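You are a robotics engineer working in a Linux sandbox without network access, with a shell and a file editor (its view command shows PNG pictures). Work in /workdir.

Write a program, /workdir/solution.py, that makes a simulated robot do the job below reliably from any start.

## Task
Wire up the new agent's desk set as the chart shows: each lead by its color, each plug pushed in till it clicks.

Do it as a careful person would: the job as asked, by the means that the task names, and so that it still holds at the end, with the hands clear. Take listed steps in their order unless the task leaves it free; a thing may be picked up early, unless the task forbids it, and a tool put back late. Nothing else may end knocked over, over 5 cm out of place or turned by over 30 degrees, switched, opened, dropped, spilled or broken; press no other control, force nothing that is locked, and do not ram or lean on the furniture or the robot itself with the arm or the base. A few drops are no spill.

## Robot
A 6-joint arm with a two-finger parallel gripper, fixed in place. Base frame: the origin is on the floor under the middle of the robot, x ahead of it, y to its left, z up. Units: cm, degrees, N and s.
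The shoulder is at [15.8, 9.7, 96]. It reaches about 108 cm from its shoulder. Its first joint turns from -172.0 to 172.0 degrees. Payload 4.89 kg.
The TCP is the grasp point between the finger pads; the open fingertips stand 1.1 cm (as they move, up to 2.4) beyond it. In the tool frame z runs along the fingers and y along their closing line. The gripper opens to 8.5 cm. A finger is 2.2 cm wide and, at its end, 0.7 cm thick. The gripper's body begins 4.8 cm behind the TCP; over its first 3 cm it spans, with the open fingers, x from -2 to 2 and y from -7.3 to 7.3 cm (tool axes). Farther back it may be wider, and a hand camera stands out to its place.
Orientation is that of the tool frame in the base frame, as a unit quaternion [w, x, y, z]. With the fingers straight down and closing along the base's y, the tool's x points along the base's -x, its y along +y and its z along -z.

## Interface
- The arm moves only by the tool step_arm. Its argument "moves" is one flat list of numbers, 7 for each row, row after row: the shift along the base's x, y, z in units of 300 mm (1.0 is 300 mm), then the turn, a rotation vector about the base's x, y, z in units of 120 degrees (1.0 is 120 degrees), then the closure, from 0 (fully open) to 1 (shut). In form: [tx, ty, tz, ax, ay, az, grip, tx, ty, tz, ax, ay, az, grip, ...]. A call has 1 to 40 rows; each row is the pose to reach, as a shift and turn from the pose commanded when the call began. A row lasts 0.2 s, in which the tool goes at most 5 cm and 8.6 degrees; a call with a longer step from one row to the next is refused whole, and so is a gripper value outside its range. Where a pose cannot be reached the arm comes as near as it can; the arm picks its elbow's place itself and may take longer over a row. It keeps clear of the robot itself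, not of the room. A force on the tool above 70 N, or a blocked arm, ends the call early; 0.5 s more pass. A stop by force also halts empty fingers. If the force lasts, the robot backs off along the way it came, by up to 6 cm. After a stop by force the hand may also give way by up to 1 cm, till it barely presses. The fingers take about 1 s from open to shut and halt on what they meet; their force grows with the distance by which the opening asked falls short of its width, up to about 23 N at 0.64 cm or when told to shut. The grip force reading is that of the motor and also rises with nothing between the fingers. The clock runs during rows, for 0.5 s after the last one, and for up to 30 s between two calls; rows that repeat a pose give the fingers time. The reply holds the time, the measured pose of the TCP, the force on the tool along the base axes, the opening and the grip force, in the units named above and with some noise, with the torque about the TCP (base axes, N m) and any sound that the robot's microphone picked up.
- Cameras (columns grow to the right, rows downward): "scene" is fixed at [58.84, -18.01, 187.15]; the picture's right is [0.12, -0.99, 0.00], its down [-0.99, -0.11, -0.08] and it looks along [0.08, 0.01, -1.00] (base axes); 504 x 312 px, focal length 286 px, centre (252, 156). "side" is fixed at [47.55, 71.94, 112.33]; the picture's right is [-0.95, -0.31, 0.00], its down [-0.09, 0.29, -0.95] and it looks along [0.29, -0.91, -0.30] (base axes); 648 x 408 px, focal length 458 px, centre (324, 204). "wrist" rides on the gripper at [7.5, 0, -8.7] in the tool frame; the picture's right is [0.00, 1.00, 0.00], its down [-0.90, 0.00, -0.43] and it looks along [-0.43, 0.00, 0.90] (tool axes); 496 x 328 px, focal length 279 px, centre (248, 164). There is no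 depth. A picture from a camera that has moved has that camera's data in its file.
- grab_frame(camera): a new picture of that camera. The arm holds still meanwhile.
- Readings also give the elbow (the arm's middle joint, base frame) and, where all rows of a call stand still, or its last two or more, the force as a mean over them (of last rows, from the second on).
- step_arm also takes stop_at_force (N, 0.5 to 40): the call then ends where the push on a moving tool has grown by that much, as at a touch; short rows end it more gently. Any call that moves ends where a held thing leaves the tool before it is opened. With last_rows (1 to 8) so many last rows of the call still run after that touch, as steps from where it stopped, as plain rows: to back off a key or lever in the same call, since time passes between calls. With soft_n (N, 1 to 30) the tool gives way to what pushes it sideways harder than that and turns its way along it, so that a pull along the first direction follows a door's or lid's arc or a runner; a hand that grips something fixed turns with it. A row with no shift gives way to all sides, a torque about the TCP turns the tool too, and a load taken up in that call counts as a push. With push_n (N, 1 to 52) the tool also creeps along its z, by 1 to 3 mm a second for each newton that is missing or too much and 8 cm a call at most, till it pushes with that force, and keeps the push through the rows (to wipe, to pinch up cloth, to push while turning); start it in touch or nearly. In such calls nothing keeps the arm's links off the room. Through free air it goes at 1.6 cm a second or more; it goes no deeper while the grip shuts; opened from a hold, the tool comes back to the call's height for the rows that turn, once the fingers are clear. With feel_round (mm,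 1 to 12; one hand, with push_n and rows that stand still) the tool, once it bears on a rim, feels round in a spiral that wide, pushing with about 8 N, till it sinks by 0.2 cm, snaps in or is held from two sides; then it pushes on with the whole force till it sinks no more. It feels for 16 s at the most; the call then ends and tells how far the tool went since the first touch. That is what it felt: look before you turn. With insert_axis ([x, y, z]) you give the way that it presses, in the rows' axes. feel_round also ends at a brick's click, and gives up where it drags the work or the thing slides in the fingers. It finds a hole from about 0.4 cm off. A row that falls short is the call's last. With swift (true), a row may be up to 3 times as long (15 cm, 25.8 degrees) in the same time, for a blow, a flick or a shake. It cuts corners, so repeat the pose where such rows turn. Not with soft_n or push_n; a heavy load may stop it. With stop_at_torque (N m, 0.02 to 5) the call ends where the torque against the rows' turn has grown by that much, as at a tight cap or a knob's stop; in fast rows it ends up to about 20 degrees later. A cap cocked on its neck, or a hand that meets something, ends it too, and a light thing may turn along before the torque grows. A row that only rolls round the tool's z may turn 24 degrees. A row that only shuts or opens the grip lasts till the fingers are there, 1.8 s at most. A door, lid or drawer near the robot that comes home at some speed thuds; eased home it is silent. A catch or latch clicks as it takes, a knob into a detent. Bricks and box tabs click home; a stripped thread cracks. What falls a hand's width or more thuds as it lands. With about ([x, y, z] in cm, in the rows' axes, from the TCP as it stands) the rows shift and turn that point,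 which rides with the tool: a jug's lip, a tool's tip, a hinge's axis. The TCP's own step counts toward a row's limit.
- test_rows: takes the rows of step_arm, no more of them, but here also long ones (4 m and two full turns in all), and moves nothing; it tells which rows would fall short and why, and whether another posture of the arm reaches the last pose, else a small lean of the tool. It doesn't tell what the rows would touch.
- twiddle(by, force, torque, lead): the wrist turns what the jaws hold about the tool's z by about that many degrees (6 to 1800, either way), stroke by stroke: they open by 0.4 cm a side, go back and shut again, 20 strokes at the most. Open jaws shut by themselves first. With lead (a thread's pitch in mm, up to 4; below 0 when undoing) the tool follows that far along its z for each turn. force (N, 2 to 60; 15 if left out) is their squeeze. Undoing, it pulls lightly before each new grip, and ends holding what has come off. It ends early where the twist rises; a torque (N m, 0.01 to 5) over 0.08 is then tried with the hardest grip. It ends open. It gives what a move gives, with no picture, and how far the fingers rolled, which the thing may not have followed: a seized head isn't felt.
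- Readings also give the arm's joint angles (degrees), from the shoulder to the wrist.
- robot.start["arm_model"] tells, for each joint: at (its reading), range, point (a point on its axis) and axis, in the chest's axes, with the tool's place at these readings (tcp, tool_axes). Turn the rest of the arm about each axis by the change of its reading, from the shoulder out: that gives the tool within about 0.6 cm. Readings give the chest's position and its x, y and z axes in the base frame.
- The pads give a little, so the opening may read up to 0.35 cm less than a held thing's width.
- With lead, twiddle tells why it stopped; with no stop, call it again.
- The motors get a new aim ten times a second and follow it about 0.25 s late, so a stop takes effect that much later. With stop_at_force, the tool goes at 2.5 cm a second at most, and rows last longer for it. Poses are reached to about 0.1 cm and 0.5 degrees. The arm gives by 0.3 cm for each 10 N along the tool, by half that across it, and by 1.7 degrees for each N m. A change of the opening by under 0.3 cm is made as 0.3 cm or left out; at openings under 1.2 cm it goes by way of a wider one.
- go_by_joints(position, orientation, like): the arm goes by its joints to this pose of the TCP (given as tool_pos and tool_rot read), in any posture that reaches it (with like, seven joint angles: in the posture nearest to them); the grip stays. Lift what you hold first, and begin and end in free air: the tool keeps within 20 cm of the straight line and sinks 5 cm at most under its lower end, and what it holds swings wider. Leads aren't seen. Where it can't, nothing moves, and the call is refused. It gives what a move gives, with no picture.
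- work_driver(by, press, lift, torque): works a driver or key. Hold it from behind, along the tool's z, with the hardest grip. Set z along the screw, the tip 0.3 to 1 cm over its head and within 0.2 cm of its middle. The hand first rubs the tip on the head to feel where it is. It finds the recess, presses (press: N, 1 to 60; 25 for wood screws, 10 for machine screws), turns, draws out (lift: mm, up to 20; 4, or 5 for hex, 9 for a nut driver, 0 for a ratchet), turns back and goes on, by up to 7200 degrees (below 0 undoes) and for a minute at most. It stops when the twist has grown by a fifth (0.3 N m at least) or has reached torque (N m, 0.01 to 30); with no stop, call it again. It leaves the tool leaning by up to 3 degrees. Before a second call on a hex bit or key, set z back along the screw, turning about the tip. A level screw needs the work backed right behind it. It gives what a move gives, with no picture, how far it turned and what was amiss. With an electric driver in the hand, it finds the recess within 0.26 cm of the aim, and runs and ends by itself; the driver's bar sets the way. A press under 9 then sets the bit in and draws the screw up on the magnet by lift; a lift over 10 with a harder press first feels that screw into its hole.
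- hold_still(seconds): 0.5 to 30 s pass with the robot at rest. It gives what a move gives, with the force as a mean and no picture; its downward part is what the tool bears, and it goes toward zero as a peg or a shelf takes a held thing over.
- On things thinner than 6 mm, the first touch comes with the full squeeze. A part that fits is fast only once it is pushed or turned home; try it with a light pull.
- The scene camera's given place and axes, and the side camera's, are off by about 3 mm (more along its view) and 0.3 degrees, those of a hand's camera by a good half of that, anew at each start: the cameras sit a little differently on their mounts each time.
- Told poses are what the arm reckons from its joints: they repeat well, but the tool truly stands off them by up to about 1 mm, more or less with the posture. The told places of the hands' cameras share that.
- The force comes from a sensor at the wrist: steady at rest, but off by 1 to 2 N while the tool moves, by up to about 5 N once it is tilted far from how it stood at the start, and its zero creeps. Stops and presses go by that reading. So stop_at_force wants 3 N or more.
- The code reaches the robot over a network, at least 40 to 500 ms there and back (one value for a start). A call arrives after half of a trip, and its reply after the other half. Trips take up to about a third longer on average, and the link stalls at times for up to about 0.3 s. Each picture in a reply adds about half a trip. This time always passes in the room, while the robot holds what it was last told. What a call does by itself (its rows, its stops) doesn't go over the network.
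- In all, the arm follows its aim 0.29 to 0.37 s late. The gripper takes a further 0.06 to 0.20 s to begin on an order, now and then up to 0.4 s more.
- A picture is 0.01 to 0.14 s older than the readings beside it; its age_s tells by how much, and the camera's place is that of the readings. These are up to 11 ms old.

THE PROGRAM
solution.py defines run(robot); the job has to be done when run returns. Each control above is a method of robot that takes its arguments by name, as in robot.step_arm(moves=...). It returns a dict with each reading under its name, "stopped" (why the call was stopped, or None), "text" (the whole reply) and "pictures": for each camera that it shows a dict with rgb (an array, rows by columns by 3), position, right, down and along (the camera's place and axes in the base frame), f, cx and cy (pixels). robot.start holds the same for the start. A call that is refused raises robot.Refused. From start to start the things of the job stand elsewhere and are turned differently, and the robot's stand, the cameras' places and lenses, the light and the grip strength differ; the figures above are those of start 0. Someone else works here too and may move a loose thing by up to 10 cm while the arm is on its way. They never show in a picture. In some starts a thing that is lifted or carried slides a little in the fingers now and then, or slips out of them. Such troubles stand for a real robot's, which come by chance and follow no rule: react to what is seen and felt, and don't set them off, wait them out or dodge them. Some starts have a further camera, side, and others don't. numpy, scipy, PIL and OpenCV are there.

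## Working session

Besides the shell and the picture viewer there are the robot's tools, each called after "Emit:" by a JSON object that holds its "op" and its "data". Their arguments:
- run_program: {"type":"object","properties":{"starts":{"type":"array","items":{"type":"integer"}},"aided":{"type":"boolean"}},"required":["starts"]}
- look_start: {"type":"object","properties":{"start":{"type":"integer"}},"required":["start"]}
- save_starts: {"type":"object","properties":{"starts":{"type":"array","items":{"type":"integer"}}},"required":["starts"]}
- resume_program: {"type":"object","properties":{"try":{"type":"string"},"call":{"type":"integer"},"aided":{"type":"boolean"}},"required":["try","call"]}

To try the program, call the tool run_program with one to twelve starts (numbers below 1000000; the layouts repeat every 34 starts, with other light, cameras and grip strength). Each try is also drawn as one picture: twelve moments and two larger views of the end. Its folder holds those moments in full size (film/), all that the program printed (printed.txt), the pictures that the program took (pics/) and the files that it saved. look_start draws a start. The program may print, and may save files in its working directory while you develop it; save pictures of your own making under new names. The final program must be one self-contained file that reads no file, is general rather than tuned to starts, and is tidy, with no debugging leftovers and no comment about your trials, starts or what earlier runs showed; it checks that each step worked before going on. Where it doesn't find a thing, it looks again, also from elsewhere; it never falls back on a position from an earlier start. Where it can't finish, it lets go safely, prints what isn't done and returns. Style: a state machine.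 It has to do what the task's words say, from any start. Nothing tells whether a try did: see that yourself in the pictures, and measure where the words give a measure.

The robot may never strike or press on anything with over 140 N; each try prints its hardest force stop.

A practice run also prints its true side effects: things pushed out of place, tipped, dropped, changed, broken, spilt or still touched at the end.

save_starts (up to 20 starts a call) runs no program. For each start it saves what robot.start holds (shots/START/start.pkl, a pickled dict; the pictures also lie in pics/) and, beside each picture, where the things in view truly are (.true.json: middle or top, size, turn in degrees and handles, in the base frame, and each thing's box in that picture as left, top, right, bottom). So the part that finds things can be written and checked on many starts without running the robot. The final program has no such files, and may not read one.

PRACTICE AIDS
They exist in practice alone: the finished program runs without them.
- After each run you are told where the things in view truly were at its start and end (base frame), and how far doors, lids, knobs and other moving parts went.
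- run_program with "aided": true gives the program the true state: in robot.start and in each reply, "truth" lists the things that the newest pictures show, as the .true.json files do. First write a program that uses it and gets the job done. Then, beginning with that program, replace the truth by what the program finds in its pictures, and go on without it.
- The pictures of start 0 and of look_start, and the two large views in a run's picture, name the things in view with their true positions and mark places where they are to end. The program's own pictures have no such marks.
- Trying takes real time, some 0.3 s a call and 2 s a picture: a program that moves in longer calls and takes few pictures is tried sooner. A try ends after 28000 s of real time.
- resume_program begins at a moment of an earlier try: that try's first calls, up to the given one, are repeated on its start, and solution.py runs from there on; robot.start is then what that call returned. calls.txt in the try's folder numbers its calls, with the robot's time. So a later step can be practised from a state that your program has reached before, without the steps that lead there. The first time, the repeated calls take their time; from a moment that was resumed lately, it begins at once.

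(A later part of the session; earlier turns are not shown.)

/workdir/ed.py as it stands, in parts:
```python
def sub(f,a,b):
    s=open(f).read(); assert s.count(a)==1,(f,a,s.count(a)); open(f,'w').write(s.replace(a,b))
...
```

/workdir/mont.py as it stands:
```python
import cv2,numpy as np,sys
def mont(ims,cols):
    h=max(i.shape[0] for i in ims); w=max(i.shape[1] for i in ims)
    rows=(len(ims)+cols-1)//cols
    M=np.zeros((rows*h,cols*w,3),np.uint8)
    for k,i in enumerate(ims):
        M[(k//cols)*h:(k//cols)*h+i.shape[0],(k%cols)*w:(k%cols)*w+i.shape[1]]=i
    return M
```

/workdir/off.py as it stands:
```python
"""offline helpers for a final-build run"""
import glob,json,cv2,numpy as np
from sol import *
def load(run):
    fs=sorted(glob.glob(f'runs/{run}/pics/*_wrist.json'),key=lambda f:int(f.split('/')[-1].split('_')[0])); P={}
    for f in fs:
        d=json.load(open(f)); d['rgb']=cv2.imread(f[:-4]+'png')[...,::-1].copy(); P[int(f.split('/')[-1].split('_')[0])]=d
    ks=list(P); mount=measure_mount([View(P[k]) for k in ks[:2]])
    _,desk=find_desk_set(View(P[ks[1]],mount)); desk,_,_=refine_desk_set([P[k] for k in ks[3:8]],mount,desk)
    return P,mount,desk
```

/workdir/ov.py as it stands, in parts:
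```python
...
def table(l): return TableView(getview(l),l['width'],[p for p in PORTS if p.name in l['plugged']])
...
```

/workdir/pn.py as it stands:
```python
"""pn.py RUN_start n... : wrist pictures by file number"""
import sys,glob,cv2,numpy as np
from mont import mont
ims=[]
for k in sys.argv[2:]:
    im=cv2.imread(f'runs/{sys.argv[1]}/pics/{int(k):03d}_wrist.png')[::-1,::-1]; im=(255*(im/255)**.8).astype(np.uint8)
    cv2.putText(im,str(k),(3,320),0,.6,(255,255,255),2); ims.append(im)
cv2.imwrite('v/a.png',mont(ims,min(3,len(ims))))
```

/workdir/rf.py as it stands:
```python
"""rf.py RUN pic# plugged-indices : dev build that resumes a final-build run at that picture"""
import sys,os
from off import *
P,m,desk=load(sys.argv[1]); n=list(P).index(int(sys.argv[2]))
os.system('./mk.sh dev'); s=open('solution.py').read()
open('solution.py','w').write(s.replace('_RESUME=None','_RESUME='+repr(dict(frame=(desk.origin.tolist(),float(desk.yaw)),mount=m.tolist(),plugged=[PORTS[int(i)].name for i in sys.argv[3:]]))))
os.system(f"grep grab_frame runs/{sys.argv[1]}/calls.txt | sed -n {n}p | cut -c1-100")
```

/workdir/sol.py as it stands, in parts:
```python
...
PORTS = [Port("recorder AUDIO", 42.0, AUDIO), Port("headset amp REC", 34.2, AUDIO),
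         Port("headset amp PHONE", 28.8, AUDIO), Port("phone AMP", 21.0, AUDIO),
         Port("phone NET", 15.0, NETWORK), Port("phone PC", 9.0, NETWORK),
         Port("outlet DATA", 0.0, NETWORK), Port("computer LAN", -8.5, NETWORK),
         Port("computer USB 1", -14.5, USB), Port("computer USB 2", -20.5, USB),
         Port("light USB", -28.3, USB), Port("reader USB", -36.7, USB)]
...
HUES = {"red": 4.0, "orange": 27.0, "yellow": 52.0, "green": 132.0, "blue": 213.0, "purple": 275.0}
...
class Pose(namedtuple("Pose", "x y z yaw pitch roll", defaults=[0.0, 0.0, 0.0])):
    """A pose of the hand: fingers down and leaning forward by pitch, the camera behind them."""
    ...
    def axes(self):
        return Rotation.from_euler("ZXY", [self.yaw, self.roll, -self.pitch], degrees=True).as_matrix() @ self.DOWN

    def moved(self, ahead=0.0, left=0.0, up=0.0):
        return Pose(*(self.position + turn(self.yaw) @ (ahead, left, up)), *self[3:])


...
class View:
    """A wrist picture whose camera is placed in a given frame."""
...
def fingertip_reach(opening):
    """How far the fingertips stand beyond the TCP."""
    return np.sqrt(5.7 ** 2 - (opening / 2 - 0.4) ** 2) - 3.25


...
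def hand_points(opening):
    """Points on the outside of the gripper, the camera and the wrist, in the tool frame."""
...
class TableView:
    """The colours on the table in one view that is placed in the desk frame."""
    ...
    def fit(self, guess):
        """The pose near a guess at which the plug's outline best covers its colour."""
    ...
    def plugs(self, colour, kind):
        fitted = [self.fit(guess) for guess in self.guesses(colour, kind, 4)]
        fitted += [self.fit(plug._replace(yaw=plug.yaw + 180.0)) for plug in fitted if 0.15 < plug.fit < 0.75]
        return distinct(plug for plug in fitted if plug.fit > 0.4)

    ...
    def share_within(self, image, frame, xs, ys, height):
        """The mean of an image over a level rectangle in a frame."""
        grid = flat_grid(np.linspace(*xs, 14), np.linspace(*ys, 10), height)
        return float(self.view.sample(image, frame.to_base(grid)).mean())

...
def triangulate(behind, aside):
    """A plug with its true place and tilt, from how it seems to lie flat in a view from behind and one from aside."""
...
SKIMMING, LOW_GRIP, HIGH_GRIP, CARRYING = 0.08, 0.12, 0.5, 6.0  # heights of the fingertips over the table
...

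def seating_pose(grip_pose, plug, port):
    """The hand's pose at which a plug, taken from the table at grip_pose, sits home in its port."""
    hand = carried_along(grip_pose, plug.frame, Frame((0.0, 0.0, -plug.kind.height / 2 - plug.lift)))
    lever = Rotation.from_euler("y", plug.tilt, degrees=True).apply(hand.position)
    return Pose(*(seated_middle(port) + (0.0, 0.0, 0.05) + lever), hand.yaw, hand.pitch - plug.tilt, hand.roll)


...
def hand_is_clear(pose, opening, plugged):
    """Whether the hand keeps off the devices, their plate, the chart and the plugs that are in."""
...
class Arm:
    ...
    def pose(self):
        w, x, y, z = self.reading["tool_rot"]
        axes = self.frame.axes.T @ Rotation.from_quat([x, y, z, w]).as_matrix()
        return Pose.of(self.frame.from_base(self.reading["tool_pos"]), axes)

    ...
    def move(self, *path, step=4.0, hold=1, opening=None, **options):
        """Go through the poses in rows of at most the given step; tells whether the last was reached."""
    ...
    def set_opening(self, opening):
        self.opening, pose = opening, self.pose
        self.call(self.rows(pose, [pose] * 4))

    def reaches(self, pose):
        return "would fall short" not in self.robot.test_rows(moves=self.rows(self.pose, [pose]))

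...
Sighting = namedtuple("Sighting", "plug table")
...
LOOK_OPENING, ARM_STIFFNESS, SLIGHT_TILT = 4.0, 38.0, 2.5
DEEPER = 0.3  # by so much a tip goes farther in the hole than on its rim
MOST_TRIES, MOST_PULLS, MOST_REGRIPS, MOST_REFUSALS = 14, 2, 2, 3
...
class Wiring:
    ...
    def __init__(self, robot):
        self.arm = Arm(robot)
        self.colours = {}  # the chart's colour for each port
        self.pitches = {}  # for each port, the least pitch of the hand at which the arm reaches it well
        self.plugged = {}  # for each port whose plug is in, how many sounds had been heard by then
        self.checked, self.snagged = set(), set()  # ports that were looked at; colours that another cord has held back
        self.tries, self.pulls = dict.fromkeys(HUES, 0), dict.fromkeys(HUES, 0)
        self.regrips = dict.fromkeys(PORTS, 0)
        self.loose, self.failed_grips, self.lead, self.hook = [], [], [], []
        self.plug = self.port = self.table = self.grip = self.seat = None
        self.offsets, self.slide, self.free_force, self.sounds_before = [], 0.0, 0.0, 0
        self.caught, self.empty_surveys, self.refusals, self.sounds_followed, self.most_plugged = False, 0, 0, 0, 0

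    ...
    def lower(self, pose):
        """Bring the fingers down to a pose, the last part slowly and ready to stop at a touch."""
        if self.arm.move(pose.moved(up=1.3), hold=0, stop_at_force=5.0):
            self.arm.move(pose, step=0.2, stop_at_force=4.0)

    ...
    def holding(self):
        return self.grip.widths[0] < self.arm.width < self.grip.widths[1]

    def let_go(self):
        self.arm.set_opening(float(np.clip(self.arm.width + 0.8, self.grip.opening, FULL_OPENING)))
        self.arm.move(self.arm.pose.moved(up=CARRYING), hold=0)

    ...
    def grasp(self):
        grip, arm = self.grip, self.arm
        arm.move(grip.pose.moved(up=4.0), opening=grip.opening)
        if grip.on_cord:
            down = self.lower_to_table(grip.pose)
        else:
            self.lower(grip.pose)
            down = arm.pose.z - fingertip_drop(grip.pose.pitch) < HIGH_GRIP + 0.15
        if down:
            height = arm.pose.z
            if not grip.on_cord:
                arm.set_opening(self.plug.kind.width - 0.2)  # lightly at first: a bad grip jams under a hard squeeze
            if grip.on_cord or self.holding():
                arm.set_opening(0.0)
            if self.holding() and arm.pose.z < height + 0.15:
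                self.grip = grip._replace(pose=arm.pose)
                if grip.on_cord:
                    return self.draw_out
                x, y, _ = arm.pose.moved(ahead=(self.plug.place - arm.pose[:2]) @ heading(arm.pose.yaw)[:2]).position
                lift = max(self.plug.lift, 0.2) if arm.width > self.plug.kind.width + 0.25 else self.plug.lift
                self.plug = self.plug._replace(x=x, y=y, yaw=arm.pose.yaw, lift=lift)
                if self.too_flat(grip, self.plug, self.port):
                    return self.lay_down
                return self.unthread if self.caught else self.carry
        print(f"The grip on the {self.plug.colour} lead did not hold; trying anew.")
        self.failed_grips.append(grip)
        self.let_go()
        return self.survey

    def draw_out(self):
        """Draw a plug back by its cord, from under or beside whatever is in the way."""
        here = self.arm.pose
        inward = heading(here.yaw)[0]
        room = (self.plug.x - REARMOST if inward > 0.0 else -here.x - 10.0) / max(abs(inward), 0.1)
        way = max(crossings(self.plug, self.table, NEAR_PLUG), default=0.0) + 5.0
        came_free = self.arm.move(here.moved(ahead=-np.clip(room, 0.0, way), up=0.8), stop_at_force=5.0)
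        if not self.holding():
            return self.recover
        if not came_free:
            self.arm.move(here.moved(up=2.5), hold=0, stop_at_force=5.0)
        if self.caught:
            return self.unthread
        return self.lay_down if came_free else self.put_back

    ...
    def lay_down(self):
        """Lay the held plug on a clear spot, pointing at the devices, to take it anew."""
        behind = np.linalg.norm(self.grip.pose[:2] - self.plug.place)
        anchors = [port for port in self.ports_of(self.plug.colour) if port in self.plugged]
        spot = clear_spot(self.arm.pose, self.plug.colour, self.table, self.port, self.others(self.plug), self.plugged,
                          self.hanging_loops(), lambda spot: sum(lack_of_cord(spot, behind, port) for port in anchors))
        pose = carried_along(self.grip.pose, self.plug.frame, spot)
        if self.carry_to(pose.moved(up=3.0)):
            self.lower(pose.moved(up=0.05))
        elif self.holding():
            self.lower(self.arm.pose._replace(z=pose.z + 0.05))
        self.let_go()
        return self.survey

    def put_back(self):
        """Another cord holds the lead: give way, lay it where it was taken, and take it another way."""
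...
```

```bash
cd /workdir && tail -n 330 runs/058_start454805/calls.txt | cut -c1-110 | awk '{printf "%s | ", $0; if (NR%6==0) print ""}' | head -70; ls runs/058_start454805/pics | tail -5
```

```text
938 1588.6 s step_arm | 939 1590.5 s step_arm | 940 1593.0 s step_arm | 941 1595.1 s step_arm | 942 1596.9 s step_arm | 943 1598.2 s step_arm | 
944 1598.6 s test_rows | 945 1600.8 s step_arm | 946 1601.1 s grab_frame | 947 1601.9 s test_rows | 948 1604.2 s step_arm | 949 1604.6 s grab_frame | 
950 1605.4 s test_rows | 951 1607.3 s step_arm | 952 1607.6 s grab_frame | 953 1609.4 s step_arm | 954 1609.8 s test_rows | 955 1611.3 s step_arm | 
956 1613.5 s step_arm | 957 1615.7 s step_arm | 958 1616.7 s step_arm | 959 1618.6 s step_arm | 960 1620.7 s step_arm | 961 1628.1 s step_arm | 
962 1629.7 s step_arm | 963 1632.2 s step_arm | 964 1634.2 s step_arm | 965 1635.5 s step_arm | 966 1635.8 s test_rows | 967 1637.9 s step_arm | 
968 1638.2 s grab_frame | 969 1639.0 s test_rows | 970 1641.3 s step_arm | 971 1641.5 s grab_frame | 972 1642.4 s test_rows | 973 1644.3 s step_arm | 
974 1644.6 s grab_frame | 975 1645.2 s test_rows | 976 1647.4 s step_arm | 977 1647.8 s grab_frame | 978 1649.6 s step_arm | 979 1650.0 s test_rows | 
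980 1651.5 s step_arm | 981 1653.6 s step_arm | 982 1655.8 s step_arm | 983 1656.8 s step_arm | 984 1659.2 s step_arm | 985 1661.0 s step_arm | 
986 1667.9 s step_arm | 987 1669.5 s step_arm | 988 1672.0 s step_arm | 989 1674.1 s step_arm | 990 1675.4 s step_arm | 991 1675.7 s test_rows | 
992 1677.8 s step_arm | 993 1678.1 s grab_frame | 994 1678.8 s test_rows | 995 1681.1 s step_arm | 996 1681.4 s grab_frame | 997 1682.3 s test_rows | 
998 1684.1 s step_arm | 999 1684.4 s grab_frame | 1000 1686.2 s step_arm | 1001 1686.6 s test_rows | 1002 1688.1 s step_arm | 1003 1690.2 s step_arm | 
1004 1692.5 s step_arm | 1005 1693.6 s step_arm | 1006 1695.8 s step_arm | 1007 1698.1 s step_arm | 1008 1705.5 s step_arm | 1009 1707.0 s step_arm | 
1010 1709.5 s step_arm | 1011 1711.5 s step_arm | 1012 1712.8 s step_arm | 1013 1713.2 s test_rows | 1014 1715.3 s step_arm | 1015 1715.6 s grab_frame | 
1016 1716.3 s test_rows | 1017 1718.6 s step_arm | 1018 1718.9 s grab_frame | 1019 1719.7 s test_rows | 1020 1721.6 s step_arm | 1021 1721.8 s grab_frame | 
1022 1722.4 s test_rows | 1023 1724.7 s step_arm | 1024 1724.9 s grab_frame | 1025 1726.7 s step_arm | 1026 1727.1 s test_rows | 1027 1728.6 s step_arm | 
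1028 1730.7 s step_arm | 1029 1732.9 s step_arm | 1030 1734.0 s step_arm | 1031 1736.3 s step_arm | 1032 1738.3 s step_arm | 1033 1745.5 s step_arm | 
1034 1747.1 s step_arm | 1035 1749.6 s step_arm | 1036 1751.7 s step_arm | 1037 1753.0 s step_arm | 1038 1753.2 s test_rows | 1039 1755.3 s step_arm | 
1040 1755.6 s grab_frame | 1041 1756.4 s test_rows | 1042 1758.7 s step_arm | 1043 1758.9 s grab_frame | 1044 1759.8 s test_rows | 1045 1761.7 s step_arm | 
1046 1762.0 s grab_frame | 1047 1762.5 s test_rows | 1048 1764.8 s step_arm | 1049 1765.1 s grab_frame | 1050 1766.9 s step_arm | 1051 1767.2 s test_rows | 
1052 1768.8 s step_arm | 1053 1770.9 s step_arm | 1054 1773.2 s step_arm | 1055 1774.3 s step_arm | 1056 1776.6 s step_arm | 1057 1778.8 s step_arm | 
1058 1786.1 s step_arm | 1059 1787.6 s step_arm | 1060 1790.1 s step_arm | 1061 1792.2 s step_arm | 1062 1793.5 s step_arm | 1063 1793.8 s test_rows | 
1064 1795.9 s step_arm | 1065 1796.1 s grab_frame | 1066 1796.9 s test_rows | 1067 1799.2 s step_arm | 1068 1799.5 s grab_frame | 1069 1800.3 s test_rows | 
1070 1802.2 s step_arm | 1071 1802.5 s grab_frame | 1072 1803.0 s test_rows | 1073 1805.3 s step_arm | 1074 1805.5 s grab_frame | 1075 1807.4 s step_arm | 
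1076 1807.8 s test_rows | 1077 1809.3 s step_arm | 1078 1811.4 s step_arm | 1079 1813.6 s step_arm | 1080 1814.7 s step_arm | 1081 1816.9 s step_arm | 
1082 1819.1 s step_arm | 1083 1826.5 s step_arm | 1084 1828.0 s step_arm | 1085 1830.5 s step_arm | 1086 1832.6 s step_arm | 1087 1833.9 s step_arm | 
1088 1834.2 s test_rows | 1089 1836.3 s step_arm | 1090 1836.6 s grab_frame | 1091 1837.3 s test_rows | 1092 1839.6 s step_arm | 1093 1839.9 s grab_frame | 
1094 1840.7 s test_rows | 1095 1842.6 s step_arm | 1096 1842.9 s grab_frame | 1097 1845.0 s step_arm | 1098 1845.4 s test_rows | 1099 1847.5 s step_arm | 
1100 1849.7 s step_arm | 1101 1851.9 s step_arm | 1102 1853.0 s step_arm | 1103 1855.2 s step_arm | 1104 1857.5 s step_arm | 1105 1864.8 s step_arm | 
1106 1866.4 s step_arm | 1107 1868.9 s step_arm | 1108 1870.9 s step_arm | 1109 1872.2 s step_arm | 1110 1872.5 s test_rows | 1111 1874.6 s step_arm | 
1112 1874.9 s grab_frame | 1113 1875.7 s test_rows | 1114 1877.9 s step_arm | 1115 1878.2 s grab_frame | 1116 1879.0 s test_rows | 1117 1880.9 s step_arm | 
1118 1881.2 s grab_frame | 1119 1883.0 s step_arm | 1120 1883.3 s test_rows | 1121 1884.8 s step_arm | 1122 1887.0 s step_arm | 1123 1889.2 s step_arm | 
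1124 1890.2 s step_arm | 1125 1892.3 s step_arm | 1126 1894.5 s step_arm | 1127 1901.8 s step_arm | 1128 1903.3 s step_arm | 1129 1905.8 s step_arm | 
1130 1907.9 s step_arm | 1131 1909.2 s step_arm | 1132 1909.5 s test_rows | 1133 1911.5 s step_arm | 1134 1911.8 s grab_frame | 1135 1912.6 s test_rows | 
1136 1914.9 s step_arm | 1137 1915.2 s grab_frame | 1138 1916.0 s test_rows | 1139 1917.9 s step_arm | 1140 1918.2 s grab_frame | 1141 1918.7 s test_rows | 
1142 1921.0 s step_arm | 1143 1921.3 s grab_frame | 1144 1923.1 s step_arm | 1145 1923.5 s test_rows | 1146 1925.0 s step_arm | 1147 1927.2 s step_arm | 
1148 1929.4 s step_arm | 1149 1930.5 s step_arm | 1150 1932.8 s step_arm | 1151 1934.7 s step_arm | 1152 1941.9 s step_arm | 1153 1943.4 s step_arm | 
1154 1945.9 s step_arm | 1155 1948.0 s step_arm | 1156 1949.2 s step_arm | 1157 1949.5 s test_rows | 1158 1951.6 s step_arm | 1159 1951.9 s grab_frame | 
1160 1952.7 s test_rows | 1161 1954.9 s step_arm | 1162 1955.2 s grab_frame | 1163 1956.0 s test_rows | 1164 1957.8 s step_arm | 1165 1958.1 s grab_frame | 
1166 1959.9 s step_arm | 1167 1960.2 s test_rows | 1168 1961.7 s step_arm | 1169 1963.9 s step_arm | 1170 1966.1 s step_arm | 1171 1967.2 s step_arm | 
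1172 1969.4 s step_arm | 1173 1971.7 s step_arm | 1174 1979.0 s step_arm | 1175 1980.7 s step_arm | 1176 1983.2 s step_arm | 1177 1985.2 s step_arm | 
1178 1986.5 s step_arm | 1179 1986.8 s test_rows | 1180 1988.9 s step_arm | 1181 1989.1 s grab_frame | 1182 1989.9 s test_rows | 1183 1992.2 s step_arm | 
1184 1992.5 s grab_frame | 1185 1993.3 s test_rows | 1186 1995.2 s step_arm | 1187 1995.5 s grab_frame | 1188 1997.3 s step_arm | 1189 1997.7 s test_rows | 
1190 1999.1 s step_arm | 1191 2001.3 s step_arm | 1192 2003.5 s step_arm | 1193 2004.5 s step_arm | 1194 2006.6 s step_arm | 1195 2008.8 s step_arm | 
1196 2016.2 s step_arm | 1197 2017.7 s step_arm | 1198 2020.2 s step_arm | 1199 2022.2 s step_arm | 1200 2023.5 s step_arm | 1201 2023.8 s test_rows | 
1202 2025.8 s step_arm | 1203 2026.2 s grab_frame | 1204 2027.0 s test_rows | 1205 2029.2 s step_arm | 1206 2029.5 s grab_frame | 1207 2030.3 s test_rows | 
1208 2032.2 s step_arm | 1209 2032.5 s grab_frame | 1210 2034.3 s step_arm | 1211 2034.7 s test_rows | 1212 2036.2 s step_arm | 1213 2038.4 s step_arm | 
1214 2040.5 s step_arm | 1215 2041.8 s step_arm | 1216 2044.0 s step_arm | 1217 2046.2 s step_arm | 1218 2053.6 s step_arm | 1219 2055.1 s step_arm | 
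1220 2057.7 s step_arm | 1221 2059.7 s step_arm | 1222 2061.0 s step_arm | 1223 2061.3 s test_rows | 1224 2063.3 s step_arm | 1225 2063.6 s grab_frame | 
1226 2064.3 s test_rows | 1227 2065.6 s step_arm | 1228 2065.9 s grab_frame | 1229 2066.6 s test_rows | 1230 2067.8 s step_arm | 1231 2068.1 s grab_frame | 
1232 2070.8 s step_arm | 1233 2071.1 s grab_frame | 1234 2073.2 s step_arm | 1235 2076.1 s step_arm | 1236 2078.4 s step_arm | 1237 2080.5 s step_arm | 
1238 2082.2 s step_arm | 1239 2083.3 s step_arm | 1240 2085.8 s step_arm | 1241 2087.1 s step_arm | 1242 2087.4 s test_rows | 1243 2089.7 s step_arm | 
1244 2090.0 s grab_frame | 1245 2092.7 s step_arm | 1246 2093.1 s grab_frame | 1247 2095.1 s step_arm | 1248 2095.3 s grab_frame | 1249 2097.3 s step_arm | 
1250 2097.5 s grab_frame | 1251 2099.3 s step_arm | 1252 2099.6 s grab_frame | 1253 2101.4 s step_arm | 1254 2101.7 s grab_frame | 1255 2103.7 s step_arm | 
1256 2104.1 s grab_frame | 1257 2108.1 s step_arm | 1258 2108.3 s grab_frame | 1259 2110.1 s step_arm | 1260 2110.4 s grab_frame | 1261 2112.2 s step_arm | 
1262 2112.5 s grab_frame | 1263 2114.3 s step_arm | 1264 2114.6 s grab_frame | 1265 2116.3 s step_arm | 1266 2116.6 s grab_frame | 1267 2121.0 s step_arm | 
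990_wrist.png
993_wrist.json
993_wrist.png
996_wrist.json
996_wrist.png
```

```bash
cd /workdir && python pn.py 058_start454805 946 949 952 1112 1115 1118 1203 1206 1209 && cat dbg.py 2>/dev/null | head -60; cat mk.sh
```

```text
#!/bin/bash
cd /workdir; cat src/[a-z]_*.py > sol.py
if [ "$1" = dev ]; then cat sol.py dbg.py > solution.py; fi
if [ "$1" = final ]; then cp sol.py solution.py; fi[ WARN:0@0.007] global loadsave.cpp:275 findDecoder imread_('runs/058_start454805/pics/946_wrist.png'): can't open/read file: check file path/integrity
Traceback (most recent call last):
  File "/workdir/pn.py", line 6, in <module>
    im=cv2.imread(f'runs/{sys.argv[1]}/pics/{int(k):03d}_wrist.png')[::-1,::-1]; im=(255*(im/255)**.8).astype(np.uint8)
       ~~~~~~~~~~~~~~~~~~~~~~~~~~~~~~~~~~~~~~~~~~~~~~~~~~~~~~~~~~~~~^^^^^^^^^^^
TypeError: 'NoneType' object is not subscriptable
```

View /workdir/v/a.png

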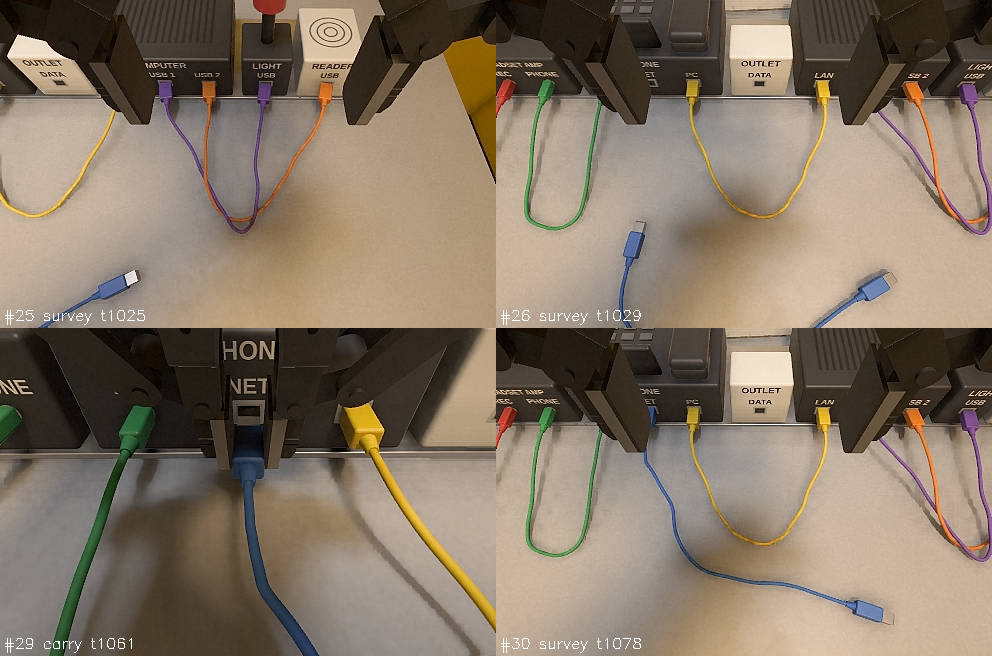

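```bash
cd /workdir && ls runs/058_start454805/pics | grep png | sed 's/_wrist.png//' | sort -n | tail -75 | tr '\n' ' '; cat dbg.py
```

```text
895 898 901 913 916 919 922 939 942 945 948 958 967 970 973 990 993 996 1008 1011 1014 1031 1034 1037 1040 1056 1059 1062 1078 1082 1085 1088 1104 1107 1110 1113 1129 1132 1135 1138 1155 1158 1161 1177 1180 1183 1200 1203 1206 1209 1225 1228 1231 1247 1250 1253 1270 1273 1276 1292 1295 1298 1300 1311 1313 1315 1317 1319 1321 1323 1325 1328 1330 1332 1334 

# ================= development hooks
import pickle as _pk, time as _tm, traceback as _tb
_LOG=[]; _N=[0]; _RESUME=None
def _f(p): return '('+' '.join('%.2f'%v for v in p)+')'
def _p(p): return '%s(%.1f %.1f %.0f f%.2f)'%(p.colour[:3],p.x,p.y,p.yaw,p.fit)
_call=Arm.call
def _c(self,rows,**o):
    r=_call(self,rows,**o)
    if self.reading['stopped'] or self.reading.get('heard') or _N[0] in('unthread','find_hole','press_home','regrip'):
        print('      call',_f(self.pose[:3]),'F',_f(self.force),'w',self.width,o.get('stop_at_force'),(self.reading['stopped'] or '')[:70],self.reading.get('heard') or '')
    return r
Arm.call=_c
_so=Arm.set_opening
def _s(self,o):
    z=self.pose.z-fingertip_drop(self.pose.pitch); _so(self,o)
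    if o==0 or _N[0]=='grasp': print('      fingers %.1f at z %.2f -> z %.2f w %.2f F %s'%(o,z,self.pose.z-fingertip_drop(self.pose.pitch),self.width,_f(self.force)))
Arm.set_opening=_s
_pic=Arm.picture
def _pi(self):
    p=_pic(self); _LOG.append(dict(tag=_N[0],pic=p,mount=self.mount,frame=(self.frame.origin,self.frame.yaw),width=self.width,pose=tuple(self.pose),t=self.reading['time_s'],plugged=[q.name for q in _J[0].plugged],plug=_J[0].plug and tuple(_J[0].plug[2:6])+(_J[0].plug.colour,))); return p
Arm.picture=_pi
_ao=rear_offset
def rear_offset(view,colour,white,kind,middle,yaw=0.):
    r=_ao(view,colour,white,kind,middle,yaw); print('      rear y=%.1f %.2f %.2f fit %.2f'%(middle[1],*r)); return r
_tr=triangulate
def triangulate(*s):
    r=_tr(*s); print('      TILT %.1f lift %.2f (%.2f %.2f)'%(r.tilt,r.lift,r.x,r.y),[_p(p) for p,_ in s],_TRUTH[0]); return r
_TRUTH=[None]
_nt=Arm.note
def _n(self,reply):
    if 'truth' in reply and _J[0].plug and reply.get('pictures'):
        t=[(np.round(self.frame.from_base(t['centre']),2).tolist(),t['tilt']-90) for t in reply['truth'] if t['name'].endswith('plug')]
        _TRUTH[0]=min(t,key=lambda t:np.hypot(*(t[0][:2]-_J[0].plug.place)),default=None)
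    return _nt(self,reply)
Arm.note=_n
_J=[None]
def _run(self):
    _J[0]=self; state=self.locate_set; seq=[]
    if _RESUME:
        self.arm.frame=Frame(*_RESUME['frame']); self.arm.mount=np.array(_RESUME['mount']); self.plugged={p:0 for p in PORTS if p.name in _RESUME['plugged']}
        self.colours=dict(zip(PORTS,'red red green green blue yellow blue yellow purple orange purple orange'.split())); self.pitches={p:self.least_pitch(p) for p in PORTS}; state=self.survey
    try:
        while state:
            n=state.__name__; _N[0]=n; t=_tm.process_time(); state=state(); a=self.arm
            x=''
            if n=='sight_ports': x=_f(a.frame.origin)+' %.2f mount '%a.frame.yaw+_f(a.mount)+str([int(p) for p in self.pitches.values()][-4:])
            if n=='survey': x=' '.join(_p(p) for p,_ in self.loose)
            if n=='choose' and self.plug: x='%s -> %s then %s'%(_p(self.plug),self.port.name,state.__name__)
            if n=='make_room': x=' '.join(_p(p) for p,_ in self.lead)+' end '+_f(a.pose[:2])+' '+state.__name__
            if n=='measure_tilt' or n=='inspect' and state.__name__!='survey': continue
            if n=='plan_grip': n='inspect'
            if n=='inspect' and state.__name__!='grasp': x=_p(self.plug)+' NOT TAKEN'
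            elif n=='inspect': x='%s -> %s grip %s cord=%s open %.1f cost %.1f'%(_p(self.plug),self.port.name,_f(self.grip.pose[:5]),self.grip.on_cord,self.grip.opening,self.grip.cost)
            if n=='grasp': x='tipz %.2f w %.2f %s'%(self.grip.pose.z-fingertip_drop(self.grip.pose.pitch),a.width,'FAILED' if state.__name__=='survey' else '')
            if n=='carry': x='seat '+_f(self.seat[:5])+' w %.2f'%a.width
            print('%.0f #%d %s [%.1fs] %s'%(a.reading['time_s'],len(_LOG),n,_tm.process_time()-t,x),flush=True); seq.append(n)
    except Exception: print(_tb.format_exc())
    finally:
        _pk.dump(_LOG,open('log.pkl','wb'))
        print(' '*2400+'\nSUMMARY t=%.0f plugged %d'%(self.arm.reading['time_s'],len(self.plugged)),{k:seq.count(k) for k in('make_room','inspect','grasp','draw_out','unthread','carry','find_hole','regrip','lay_down','put_back','recover') if k in seq},[s.word for s in self.arm.sounds if s.word!='snap'])
Wiring.run=_run
```

```bash
cd /workdir && python pn.py 058_start454805 1008 1011 1014 1177 1180 1183 1270 1273 1276
cat > t_a.py <<'E'
from off import *
P,m,desk=load('058_start454805')
plugged=[p for i,p in enumerate(PORTS) if i!=5]
port=PORTS[5]
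def tv(k,w=4.0): return TableView(View(P[k],m,desk),w,plugged)
for ks in [(990,993,996),(1008,1011,1014),(1031,1034,1037,1040),(1056,1059,1062),(1078,1082,1085,1088),(1177,1180,1183),(1225,1228,1231),(1247,1250,1253),(1270,1273,1276)]:
    s=tv(ks[0],8.5).plugs('yellow',port.kind)
    t=tv(ks[1]); ps=t.plugs('yellow',port.kind)
    print(ks,[np.round(p[2:6],2).tolist() for p in s],[np.round(p[2:6],2).tolist() for p in ps])
    p=ps[0]
    for k in ks[2:]:
        t2=tv(k); seen=t2.fit(p); r=triangulate(Sighting(p,t),Sighting(seen,t2)); print('   ',k,np.round(seen[2:6],2),'lift %.2f tilt %.1f'%(r.lift,r.tilt))
    gs=sorted([g for w in (body_grips,cord_grips) for g in w(p,t,[],plugged)],key=lambda g:g.cost)
    print('   ',[(g.on_cord,round(g.cost,2),round(g.pose.pitch)) for g in gs[:6]])
E
python t_a.py
```

```text
(990, 993, 996) [[-21.4, 2.01, 24.73, 0.94]] [[-21.29, 2.19, 25.75, 0.9]]
    996 [-21.16   1.96  24.68   0.81] lift 0.42 tilt 1.7
    [(False, 0.21, 18), (False, 0.42, 18), (False, 0.56, 25), (False, 0.77, 25), (False, 0.91, 32), (False, 1.12, 32)]
(1008, 1011, 1014) [[-21.38, 2.09, 26.67, 0.95]] [[-21.26, 2.27, 27.54, 0.89]]
    1014 [-21.22   2.01  27.16   0.81] lift 0.39 tilt 0.6
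    [(False, 0.21, 18), (False, 0.42, 18), (False, 0.56, 25), (False, 0.77, 25), (False, 0.91, 32), (False, 1.12, 32)]
(1031, 1034, 1037, 1040) [[-21.93, 2.24, 29.13, 0.95]] [[-21.77, 2.43, 30.25, 0.89]]
    1037 [-21.7    2.2   29.34   0.81] lift 0.38 tilt 1.5
    1040 [-21.84   2.56  27.75   0.85] lift 0.25 tilt -3.8
    [(True, 4.4, 6), (True, 4.8, 6), (True, 4.8, 18), (False, 4.85, 18), (False, 4.99, 18), (False, 5.02, 18)]
(1056, 1059, 1062) [[-21.07, 1.97, 23.38, 0.94]] [[-20.94, 2.14, 24.48, 0.88]]
    1062 [-20.85   1.92  23.59   0.81] lift 0.37 tilt 1.4
    [(False, 0.42, 18), (False, 0.77, 25), (False, 1.12, 32), (False, 1.52, 40), (False, 1.92, 48), (True, 4.41, 6)]
(1078, 1082, 1085, 1088) [[-21.52, 2.04, 25.72, 0.94]] [[-21.38, 2.2, 27.13, 0.89]]
    1085 [-21.3    1.98  26.48   0.81] lift 0.38 tilt 1.0
    1088 [-21.43   2.31  23.7    0.84] lift 0.19 tilt -5.1
    [(True, 4.4, 6), (False, 4.75, 18), (True, 4.76, 6), (True, 4.8, 18), (False, 4.89, 18), (False, 4.93, 18)]
(1177, 1180, 1183) [[-21.35, 1.39, 25.06, 0.94]] [[-21.25, 1.56, 26.55, 0.88]]
    1183 [-21.19   1.33  25.13   0.81] lift 0.37 tilt 2.3
    [(True, 4.4, 6), (True, 4.8, 6), (True, 4.8, 18), (False, 4.81, 18), (False, 4.95, 18), (False, 4.97, 18)]
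(1225, 1228, 1231) [[-21.11, 0.97, 22.87, 0.94]] [[-21.01, 1.12, 23.61, 0.88]]
    1231 [-20.93   0.9   22.88   0.8 ] lift 0.37 tilt 1.2
    [(True, 4.4, 6), (False, 4.78, 18), (True, 4.8, 18), (True, 4.83, 6), (False, 4.92, 18), (False, 4.94, 18)]
(1247, 1250, 1253) [[-21.34, 0.79, 24.22, 0.94]] [[-21.22, 0.95, 25.99, 0.89]]
    1253 [-21.13   0.72  25.56   0.81] lift 0.39 tilt 0.7
    [(True, 4.4, 6), (True, 4.8, 18), (False, 4.8, 18), (True, 4.84, 6), (False, 4.94, 18), (False, 4.96, 18)]
(1270, 1273, 1276) [[-21.38, 0.69, 23.7, 0.94]] [[-21.29, 0.84, 24.29, 0.89]]
    1276 [-21.19   0.65  24.19   0.81] lift 0.34 tilt 0.2
    [(False, 0.42, 18), (False, 0.77, 25), (False, 1.12, 32), (False, 1.52, 40), (False, 1.92, 48), (True, 4.4, 6)]
```

View /workdir/v/a.png

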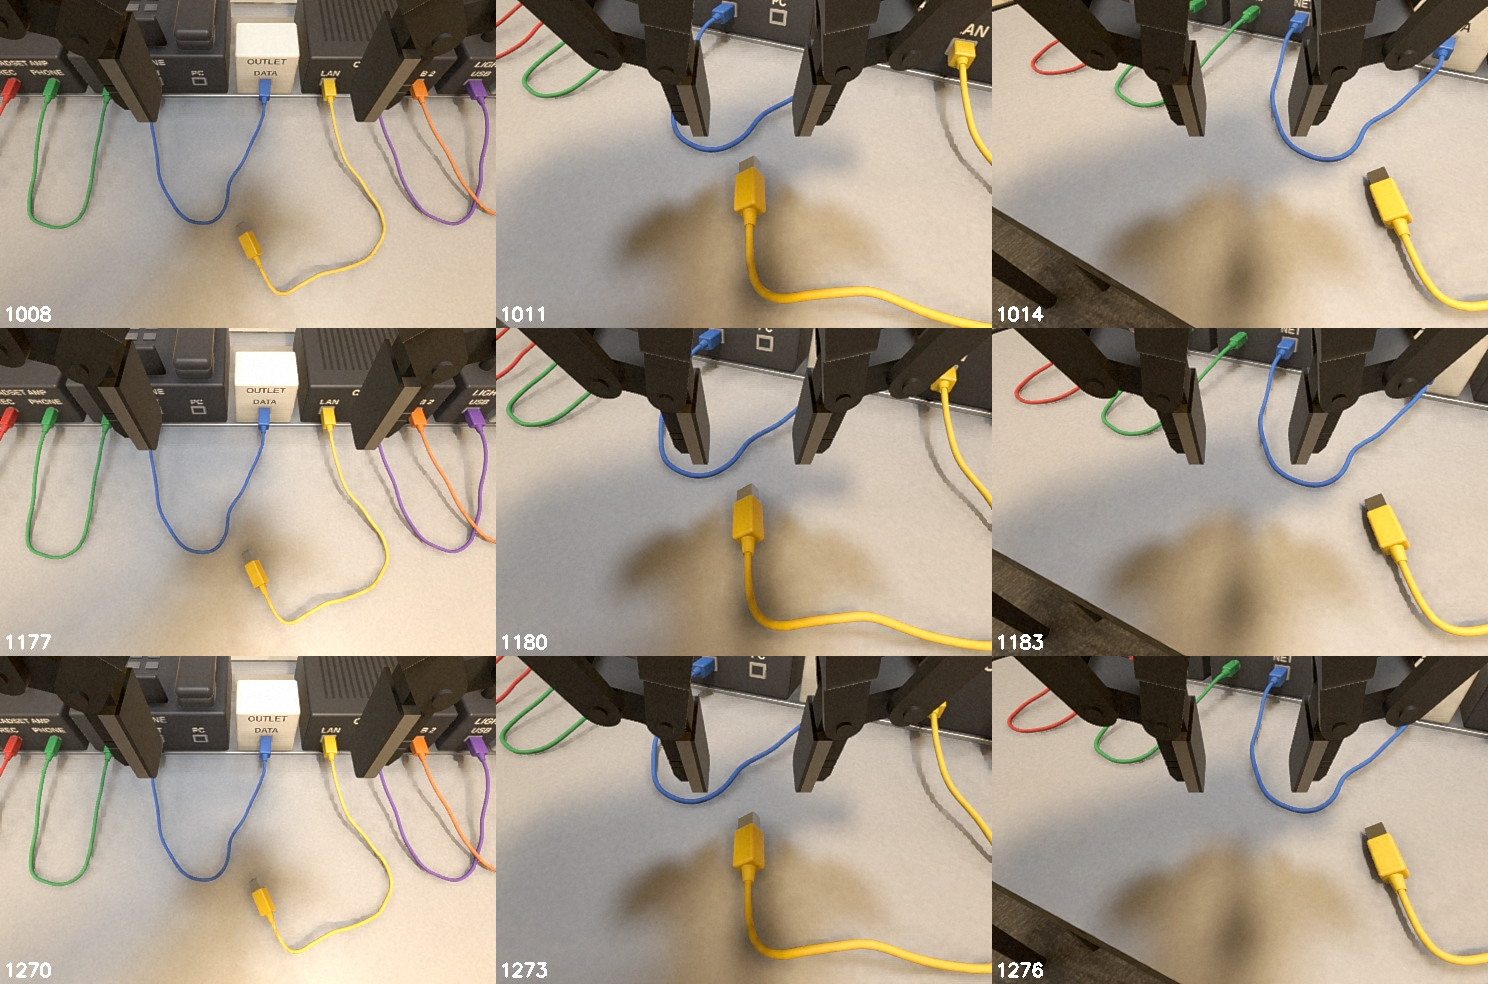

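```bash
cd /workdir && sed -n 1,110p src/a_model.py | grep -v '^$' | head -110; ls runs/058_start454805/pics | grep png | sed 's/_wrist.png//' | sort -n | head -160 | tail -100 | tr '\n' ' '
```

```text
"""Wire up the desk set as its chart shows, with the wrist camera, the force sensor and the microphone.
Units are cm, degrees and N. The "desk frame" has its origin on the table under the outlet's port,
x into the devices, y to the left along the row of ports and z up.
"""
from collections import namedtuple
import cv2
import numpy as np
from scipy import ndimage, optimize
from scipy.spatial.transform import Rotation
# ---------------------------------------------------------------- the shapes of the things
Kind = namedtuple("Kind", "width height tip hole")
AUDIO = Kind(1.1, 1.1, 1.5, (0.5, 0.5))
NETWORK = Kind(1.5, 1.3, 1.4, (1.3, 0.95))
USB = Kind(1.7, 1.0, 1.0, (1.3, 0.55))
BODY, RELIEF, CORD, CORD_LENGTH = 2.6, 1.0, 0.4, 33.0
Port = namedtuple("Port", "name y kind")
PORTS = [Port("recorder AUDIO", 42.0, AUDIO), Port("headset amp REC", 34.2, AUDIO),
         Port("headset amp PHONE", 28.8, AUDIO), Port("phone AMP", 21.0, AUDIO),
         Port("phone NET", 15.0, NETWORK), Port("phone PC", 9.0, NETWORK),
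         Port("outlet DATA", 0.0, NETWORK), Port("computer LAN", -8.5, NETWORK),
         Port("computer USB 1", -14.5, USB), Port("computer USB 2", -20.5, USB),
         Port("light USB", -28.3, USB), Port("reader USB", -36.7, USB)]
PORT_HEIGHT, BEZEL, SEATED_GAP = 3.3, 0.32, 0.2
Device = namedtuple("Device", "y width shade title_width")
DEVICES = [Device(42.0, 7.8, 0.38, 6.6), Device(31.5, 11.0, 0.17, 7.7), Device(15.0, 19.6, 0.17, 4.3),
           Device(0.0, 8.0, 0.85, 4.9), Device(-14.5, 18.4, 0.17, 7.0), Device(-28.3, 6.6, 0.17, 3.7),
           Device(-36.7, 7.8, 0.8, 5.2)]
DEVICE_FOOT, DEVICE_TOP = 0.7, 7.6
TABLE_FRONT, TABLE_RIGHT, TABLE_LEFT = -32.0, -55.0, 59.0
HUES = {"red": 4.0, "orange": 27.0, "yellow": 52.0, "green": 132.0, "blue": 213.0, "purple": 275.0}
CAMERA_AT = np.array([7.5, 0.0, -8.83])
CAMERA_AXES = np.array([[0.0, 1.0, 0.0], [-0.9027, 0.0, -0.4302], [-0.4302, 0.0, 0.9027]])
FULL_OPENING = 8.5
PAD_EDGES = [((1.30, -2.2), (1.22, 0.2)), ((0.6, 0.99), (-0.6, 1.05)), ((-1.18, 0.5), (-1.18, -0.9))]
def turn(yaw):
    return Rotation.from_euler("z", yaw, degrees=True).as_matrix()
def heading(yaw):
    return turn(yaw)[:, 0]
def wrap(angle):
    return (angle + 180.0) % 360.0 - 180.0
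class Pose(namedtuple("Pose", "x y z yaw pitch roll", defaults=[0.0, 0.0, 0.0])):
    """A pose of the hand: fingers down and leaning forward by pitch, the camera behind them."""
    DOWN = np.diag([-1.0, 1.0, -1.0])
    @classmethod
    def of(cls, position, axes):
        yaw, roll, lean = Rotation.from_matrix(axes @ cls.DOWN).as_euler("ZXY", degrees=True)
        return cls(*position, yaw, -lean, roll)
    @property
    def position(self):
        return np.array(self[:3], float)
    @property
    def axes(self):
        return Rotation.from_euler("ZXY", [self.yaw, self.roll, -self.pitch], degrees=True).as_matrix() @ self.DOWN
    def moved(self, ahead=0.0, left=0.0, up=0.0):
        return Pose(*(self.position + turn(self.yaw) @ (ahead, left, up)), *self[3:])
class Frame:
    """An upright frame within the robot's base frame."""
    def __init__(self, origin=(0.0, 0.0, 0.0), yaw=0.0):
        self.origin, self.yaw, self.axes = np.array(origin, float), yaw, turn(yaw)
    def to_base(self, points):
        return np.asarray(points, float) @ self.axes.T + self.origin
    def from_base(self, points):
        return (np.asarray(points, float) - self.origin) @ self.axes
class View:
    """A wrist picture whose camera is placed in a given frame."""
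    def __init__(self, picture, mount=(0.0, 0.0, 0.0), frame=None):
        frame = frame or Frame()
        axes = np.array([picture["right"], picture["down"], picture["along"]], float)
        self.position = frame.from_base(np.array(picture["position"], float) + np.asarray(mount) @ axes)
        self.axes = axes @ frame.axes
        self.rgb = np.asarray(picture["rgb"], np.uint8)
        self.grey = self.rgb.astype(np.float32).mean(axis=2)
        self.focal = float(picture["f"])
        self.centre = np.array([picture["cx"], picture["cy"]], float) - 0.5
        self.mount = np.asarray(mount, float)
    def pixel(self, in_camera):
        return self.centre + self.focal * in_camera[..., :2] / np.maximum(in_camera[..., 2:], 0.5)
    def project(self, points):
        return self.pixel((np.asarray(points, float) - self.position) @ self.axes.T)
341 344 347 365 368 371 374 391 394 397 400 403 419 422 425 428 431 448 451 455 458 461 478 481 484 487 504 507 510 513 524 533 536 539 542 545 556 566 569 572 575 592 595 598 601 604 621 624 627 630 633 650 653 656 659 662 678 682 685 688 691 703 706 709 712 715 718 721 725 728 731 734 737 748 751 761 764 768 771 774 790 793 796 799 810 820 823 826 829 840 843 846 849 866 869 872 875 892 895 898 
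```

```bash
cd /workdir && python pn.py 058_start454805 601 630 659 688 734 771 796 826 846 872 898 919 && python rf.py 058_start454805 913 0 1 2 3 4 6 7 8 9 10 11;  python rf.py 058_start454805 1008 0 1 2 3 4 6 7 8 9 10 11
```

```text
853 1444.4 s grab_frame
946 1601.1 s grab_frame
```

View /workdir/v/a.png

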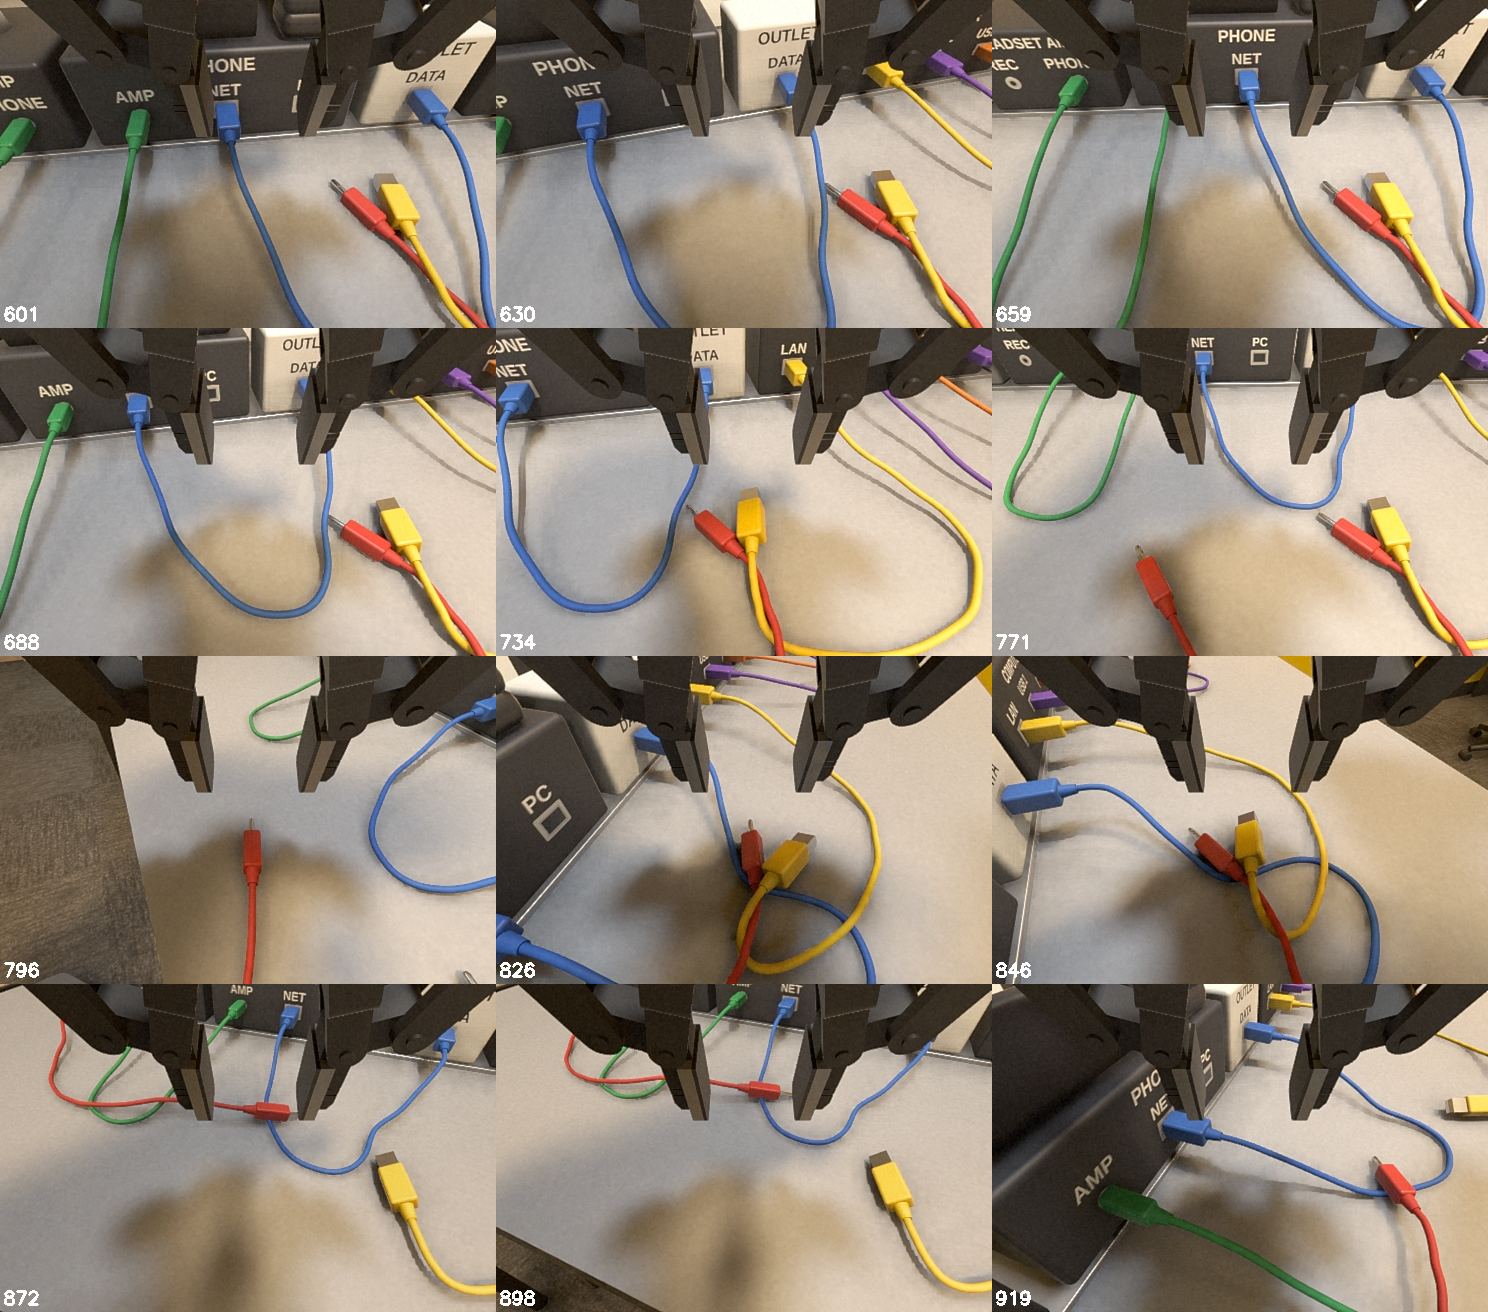

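```bash
cd /workdir && cat ed.py && cat > /tmp/e.py <<'E'
from ed import *
sub(C,'''def seating_pose(''','''def rolled_over_table(pose, roll, opening):
    """A pose rolled about the line of the held plug, at the height at which the hand just clears the table."""
    rolled = pose._replace(roll=roll)
    tips = pose.position + (pose.axes - rolled.axes) @ (0.0, 0.0, fingertip_reach(opening))
    return Pose(*tips[:2], 0.2 - (hand_points(opening) @ rolled.axes[2]).min(), *rolled[3:])


def seating_pose(''')
sub(J,'''            if grip.on_cord or self.holding():
                arm.set_opening(0.0)
''','''            if grip.on_cord or arm.width < grip.widths[1]:
                arm.set_opening(0.0)
''')
sub(J,'''                return self.unthread if self.caught else self.carry
        print(''','''                return self.unthread if self.caught else self.carry
            if not grip.on_cord and self.holds_rolled_plug():
                return self.roll_over
        print(''')
sub(J,'''    def let_go(self):''','''    def holds_rolled_plug(self):
        """Whether the fingers hold the plug alone, but across its edges or by its top and bottom."""
        kind, foreign = self.plug.kind, self.table.foreign(self.plug.colour)
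        alone = self.table.share_within(foreign, self.plug.frame, (-2.0, 1.5), (-2.0, 2.0), 0.3) < 0.01
        return alone and not self.holding() and kind.height - 0.2 < self.arm.width < np.hypot(*kind[:2]) + 0.1

    def let_go(self):''')
sub(J,'''    def draw_out(self):''','''    def roll_over(self):
        """The plug doesn't lie flat: roll it about its length and let it go; the next grip tells if that will do."""
        print(f"The {self.plug.colour} plug doesn't lie flat; rolling it over.")
        arm, here, opening = self.arm, self.arm.pose, self.arm.width + 1.0
        rolled = rolled_over_table(here, next(self.rolls[self.plug.colour]), opening)
        if hand_is_clear(rolled, opening, self.plugged) and arm.reaches(rolled):
            arm.move(here.moved(up=2.0), rolled.moved(up=1.0), rolled, stop_at_force=5.0)
            arm.set_opening(opening)
            arm.move(Pose(*(arm.pose.position - 3.0 * arm.pose.axes[:, 2]), *arm.pose[3:]), stop_at_force=5.0)
            arm.move(here.moved(up=CARRYING), hold=0)
        else:
            self.failed_grips.append(self.grip)
            self.let_go()
        return self.survey

    def draw_out(self):''')
sub(J,'''        self.regrips = dict.fromkeys(PORTS, 0)
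''','''        self.regrips, self.rolls = dict.fromkeys(PORTS, 0), {colour: cycle(ROLLS) for colour in HUES}
''')
sub(J,'''DEEPER = 0.3''','''ROLLS = (45.0, -45.0, -45.0, -45.0, 45.0, 45.0)  # in turn, these bring a plug flat from either edge or side
DEEPER = 0.3''')
sub(J,'''            self.lower(self.arm.pose._replace(z=pose.z + 0.05))
        self.let_go()
''','''            self.lower(self.arm.pose._replace(z=pose.z + 0.05))
        self.failed_grips = [old for old in self.failed_grips
                             if old.on_cord or np.linalg.norm(old.pose[:2] - spot.origin[:2]) > 4.0]
        self.let_go()
''')
sub(A,'''from collections import namedtuple
''','''from collections import namedtuple
from itertools import cycle
''')
E
python /tmp/e.py 2>&1 || (cp /tmp/e.py e_tmp.py && python e_tmp.py; rm e_tmp.py); sed -i "s/if _N\[0\]=='grasp': print/if _N[0] in ('grasp','roll_over'): print/; s/'put_back','recover') if/'put_back','recover','roll_over') if/" dbg.py; python rf.py 058_start454805 1008 0 1 2 3 4 6 7 8 9 10 11; diff <(cat src_057/[a-z]_*.py) sol.py | grep -c '^[<>]'
```

```text
def sub(f,a,b):
    s=open(f).read(); assert s.count(a)==1,(f,a,s.count(a)); open(f,'w').write(s.replace(a,b))
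def between(f,a,b,new):
    s=open(f).read(); i=s.index(a); j=s.index(b,i) if b else len(s); open(f,'w').write(s[:i]+new+s[j:])
A,B,C,D,J=['src/%s.py'%n for n in('a_model','b_see','c_plan','d_arm','e_job')]
946 1601.1 s grab_frame
38
```

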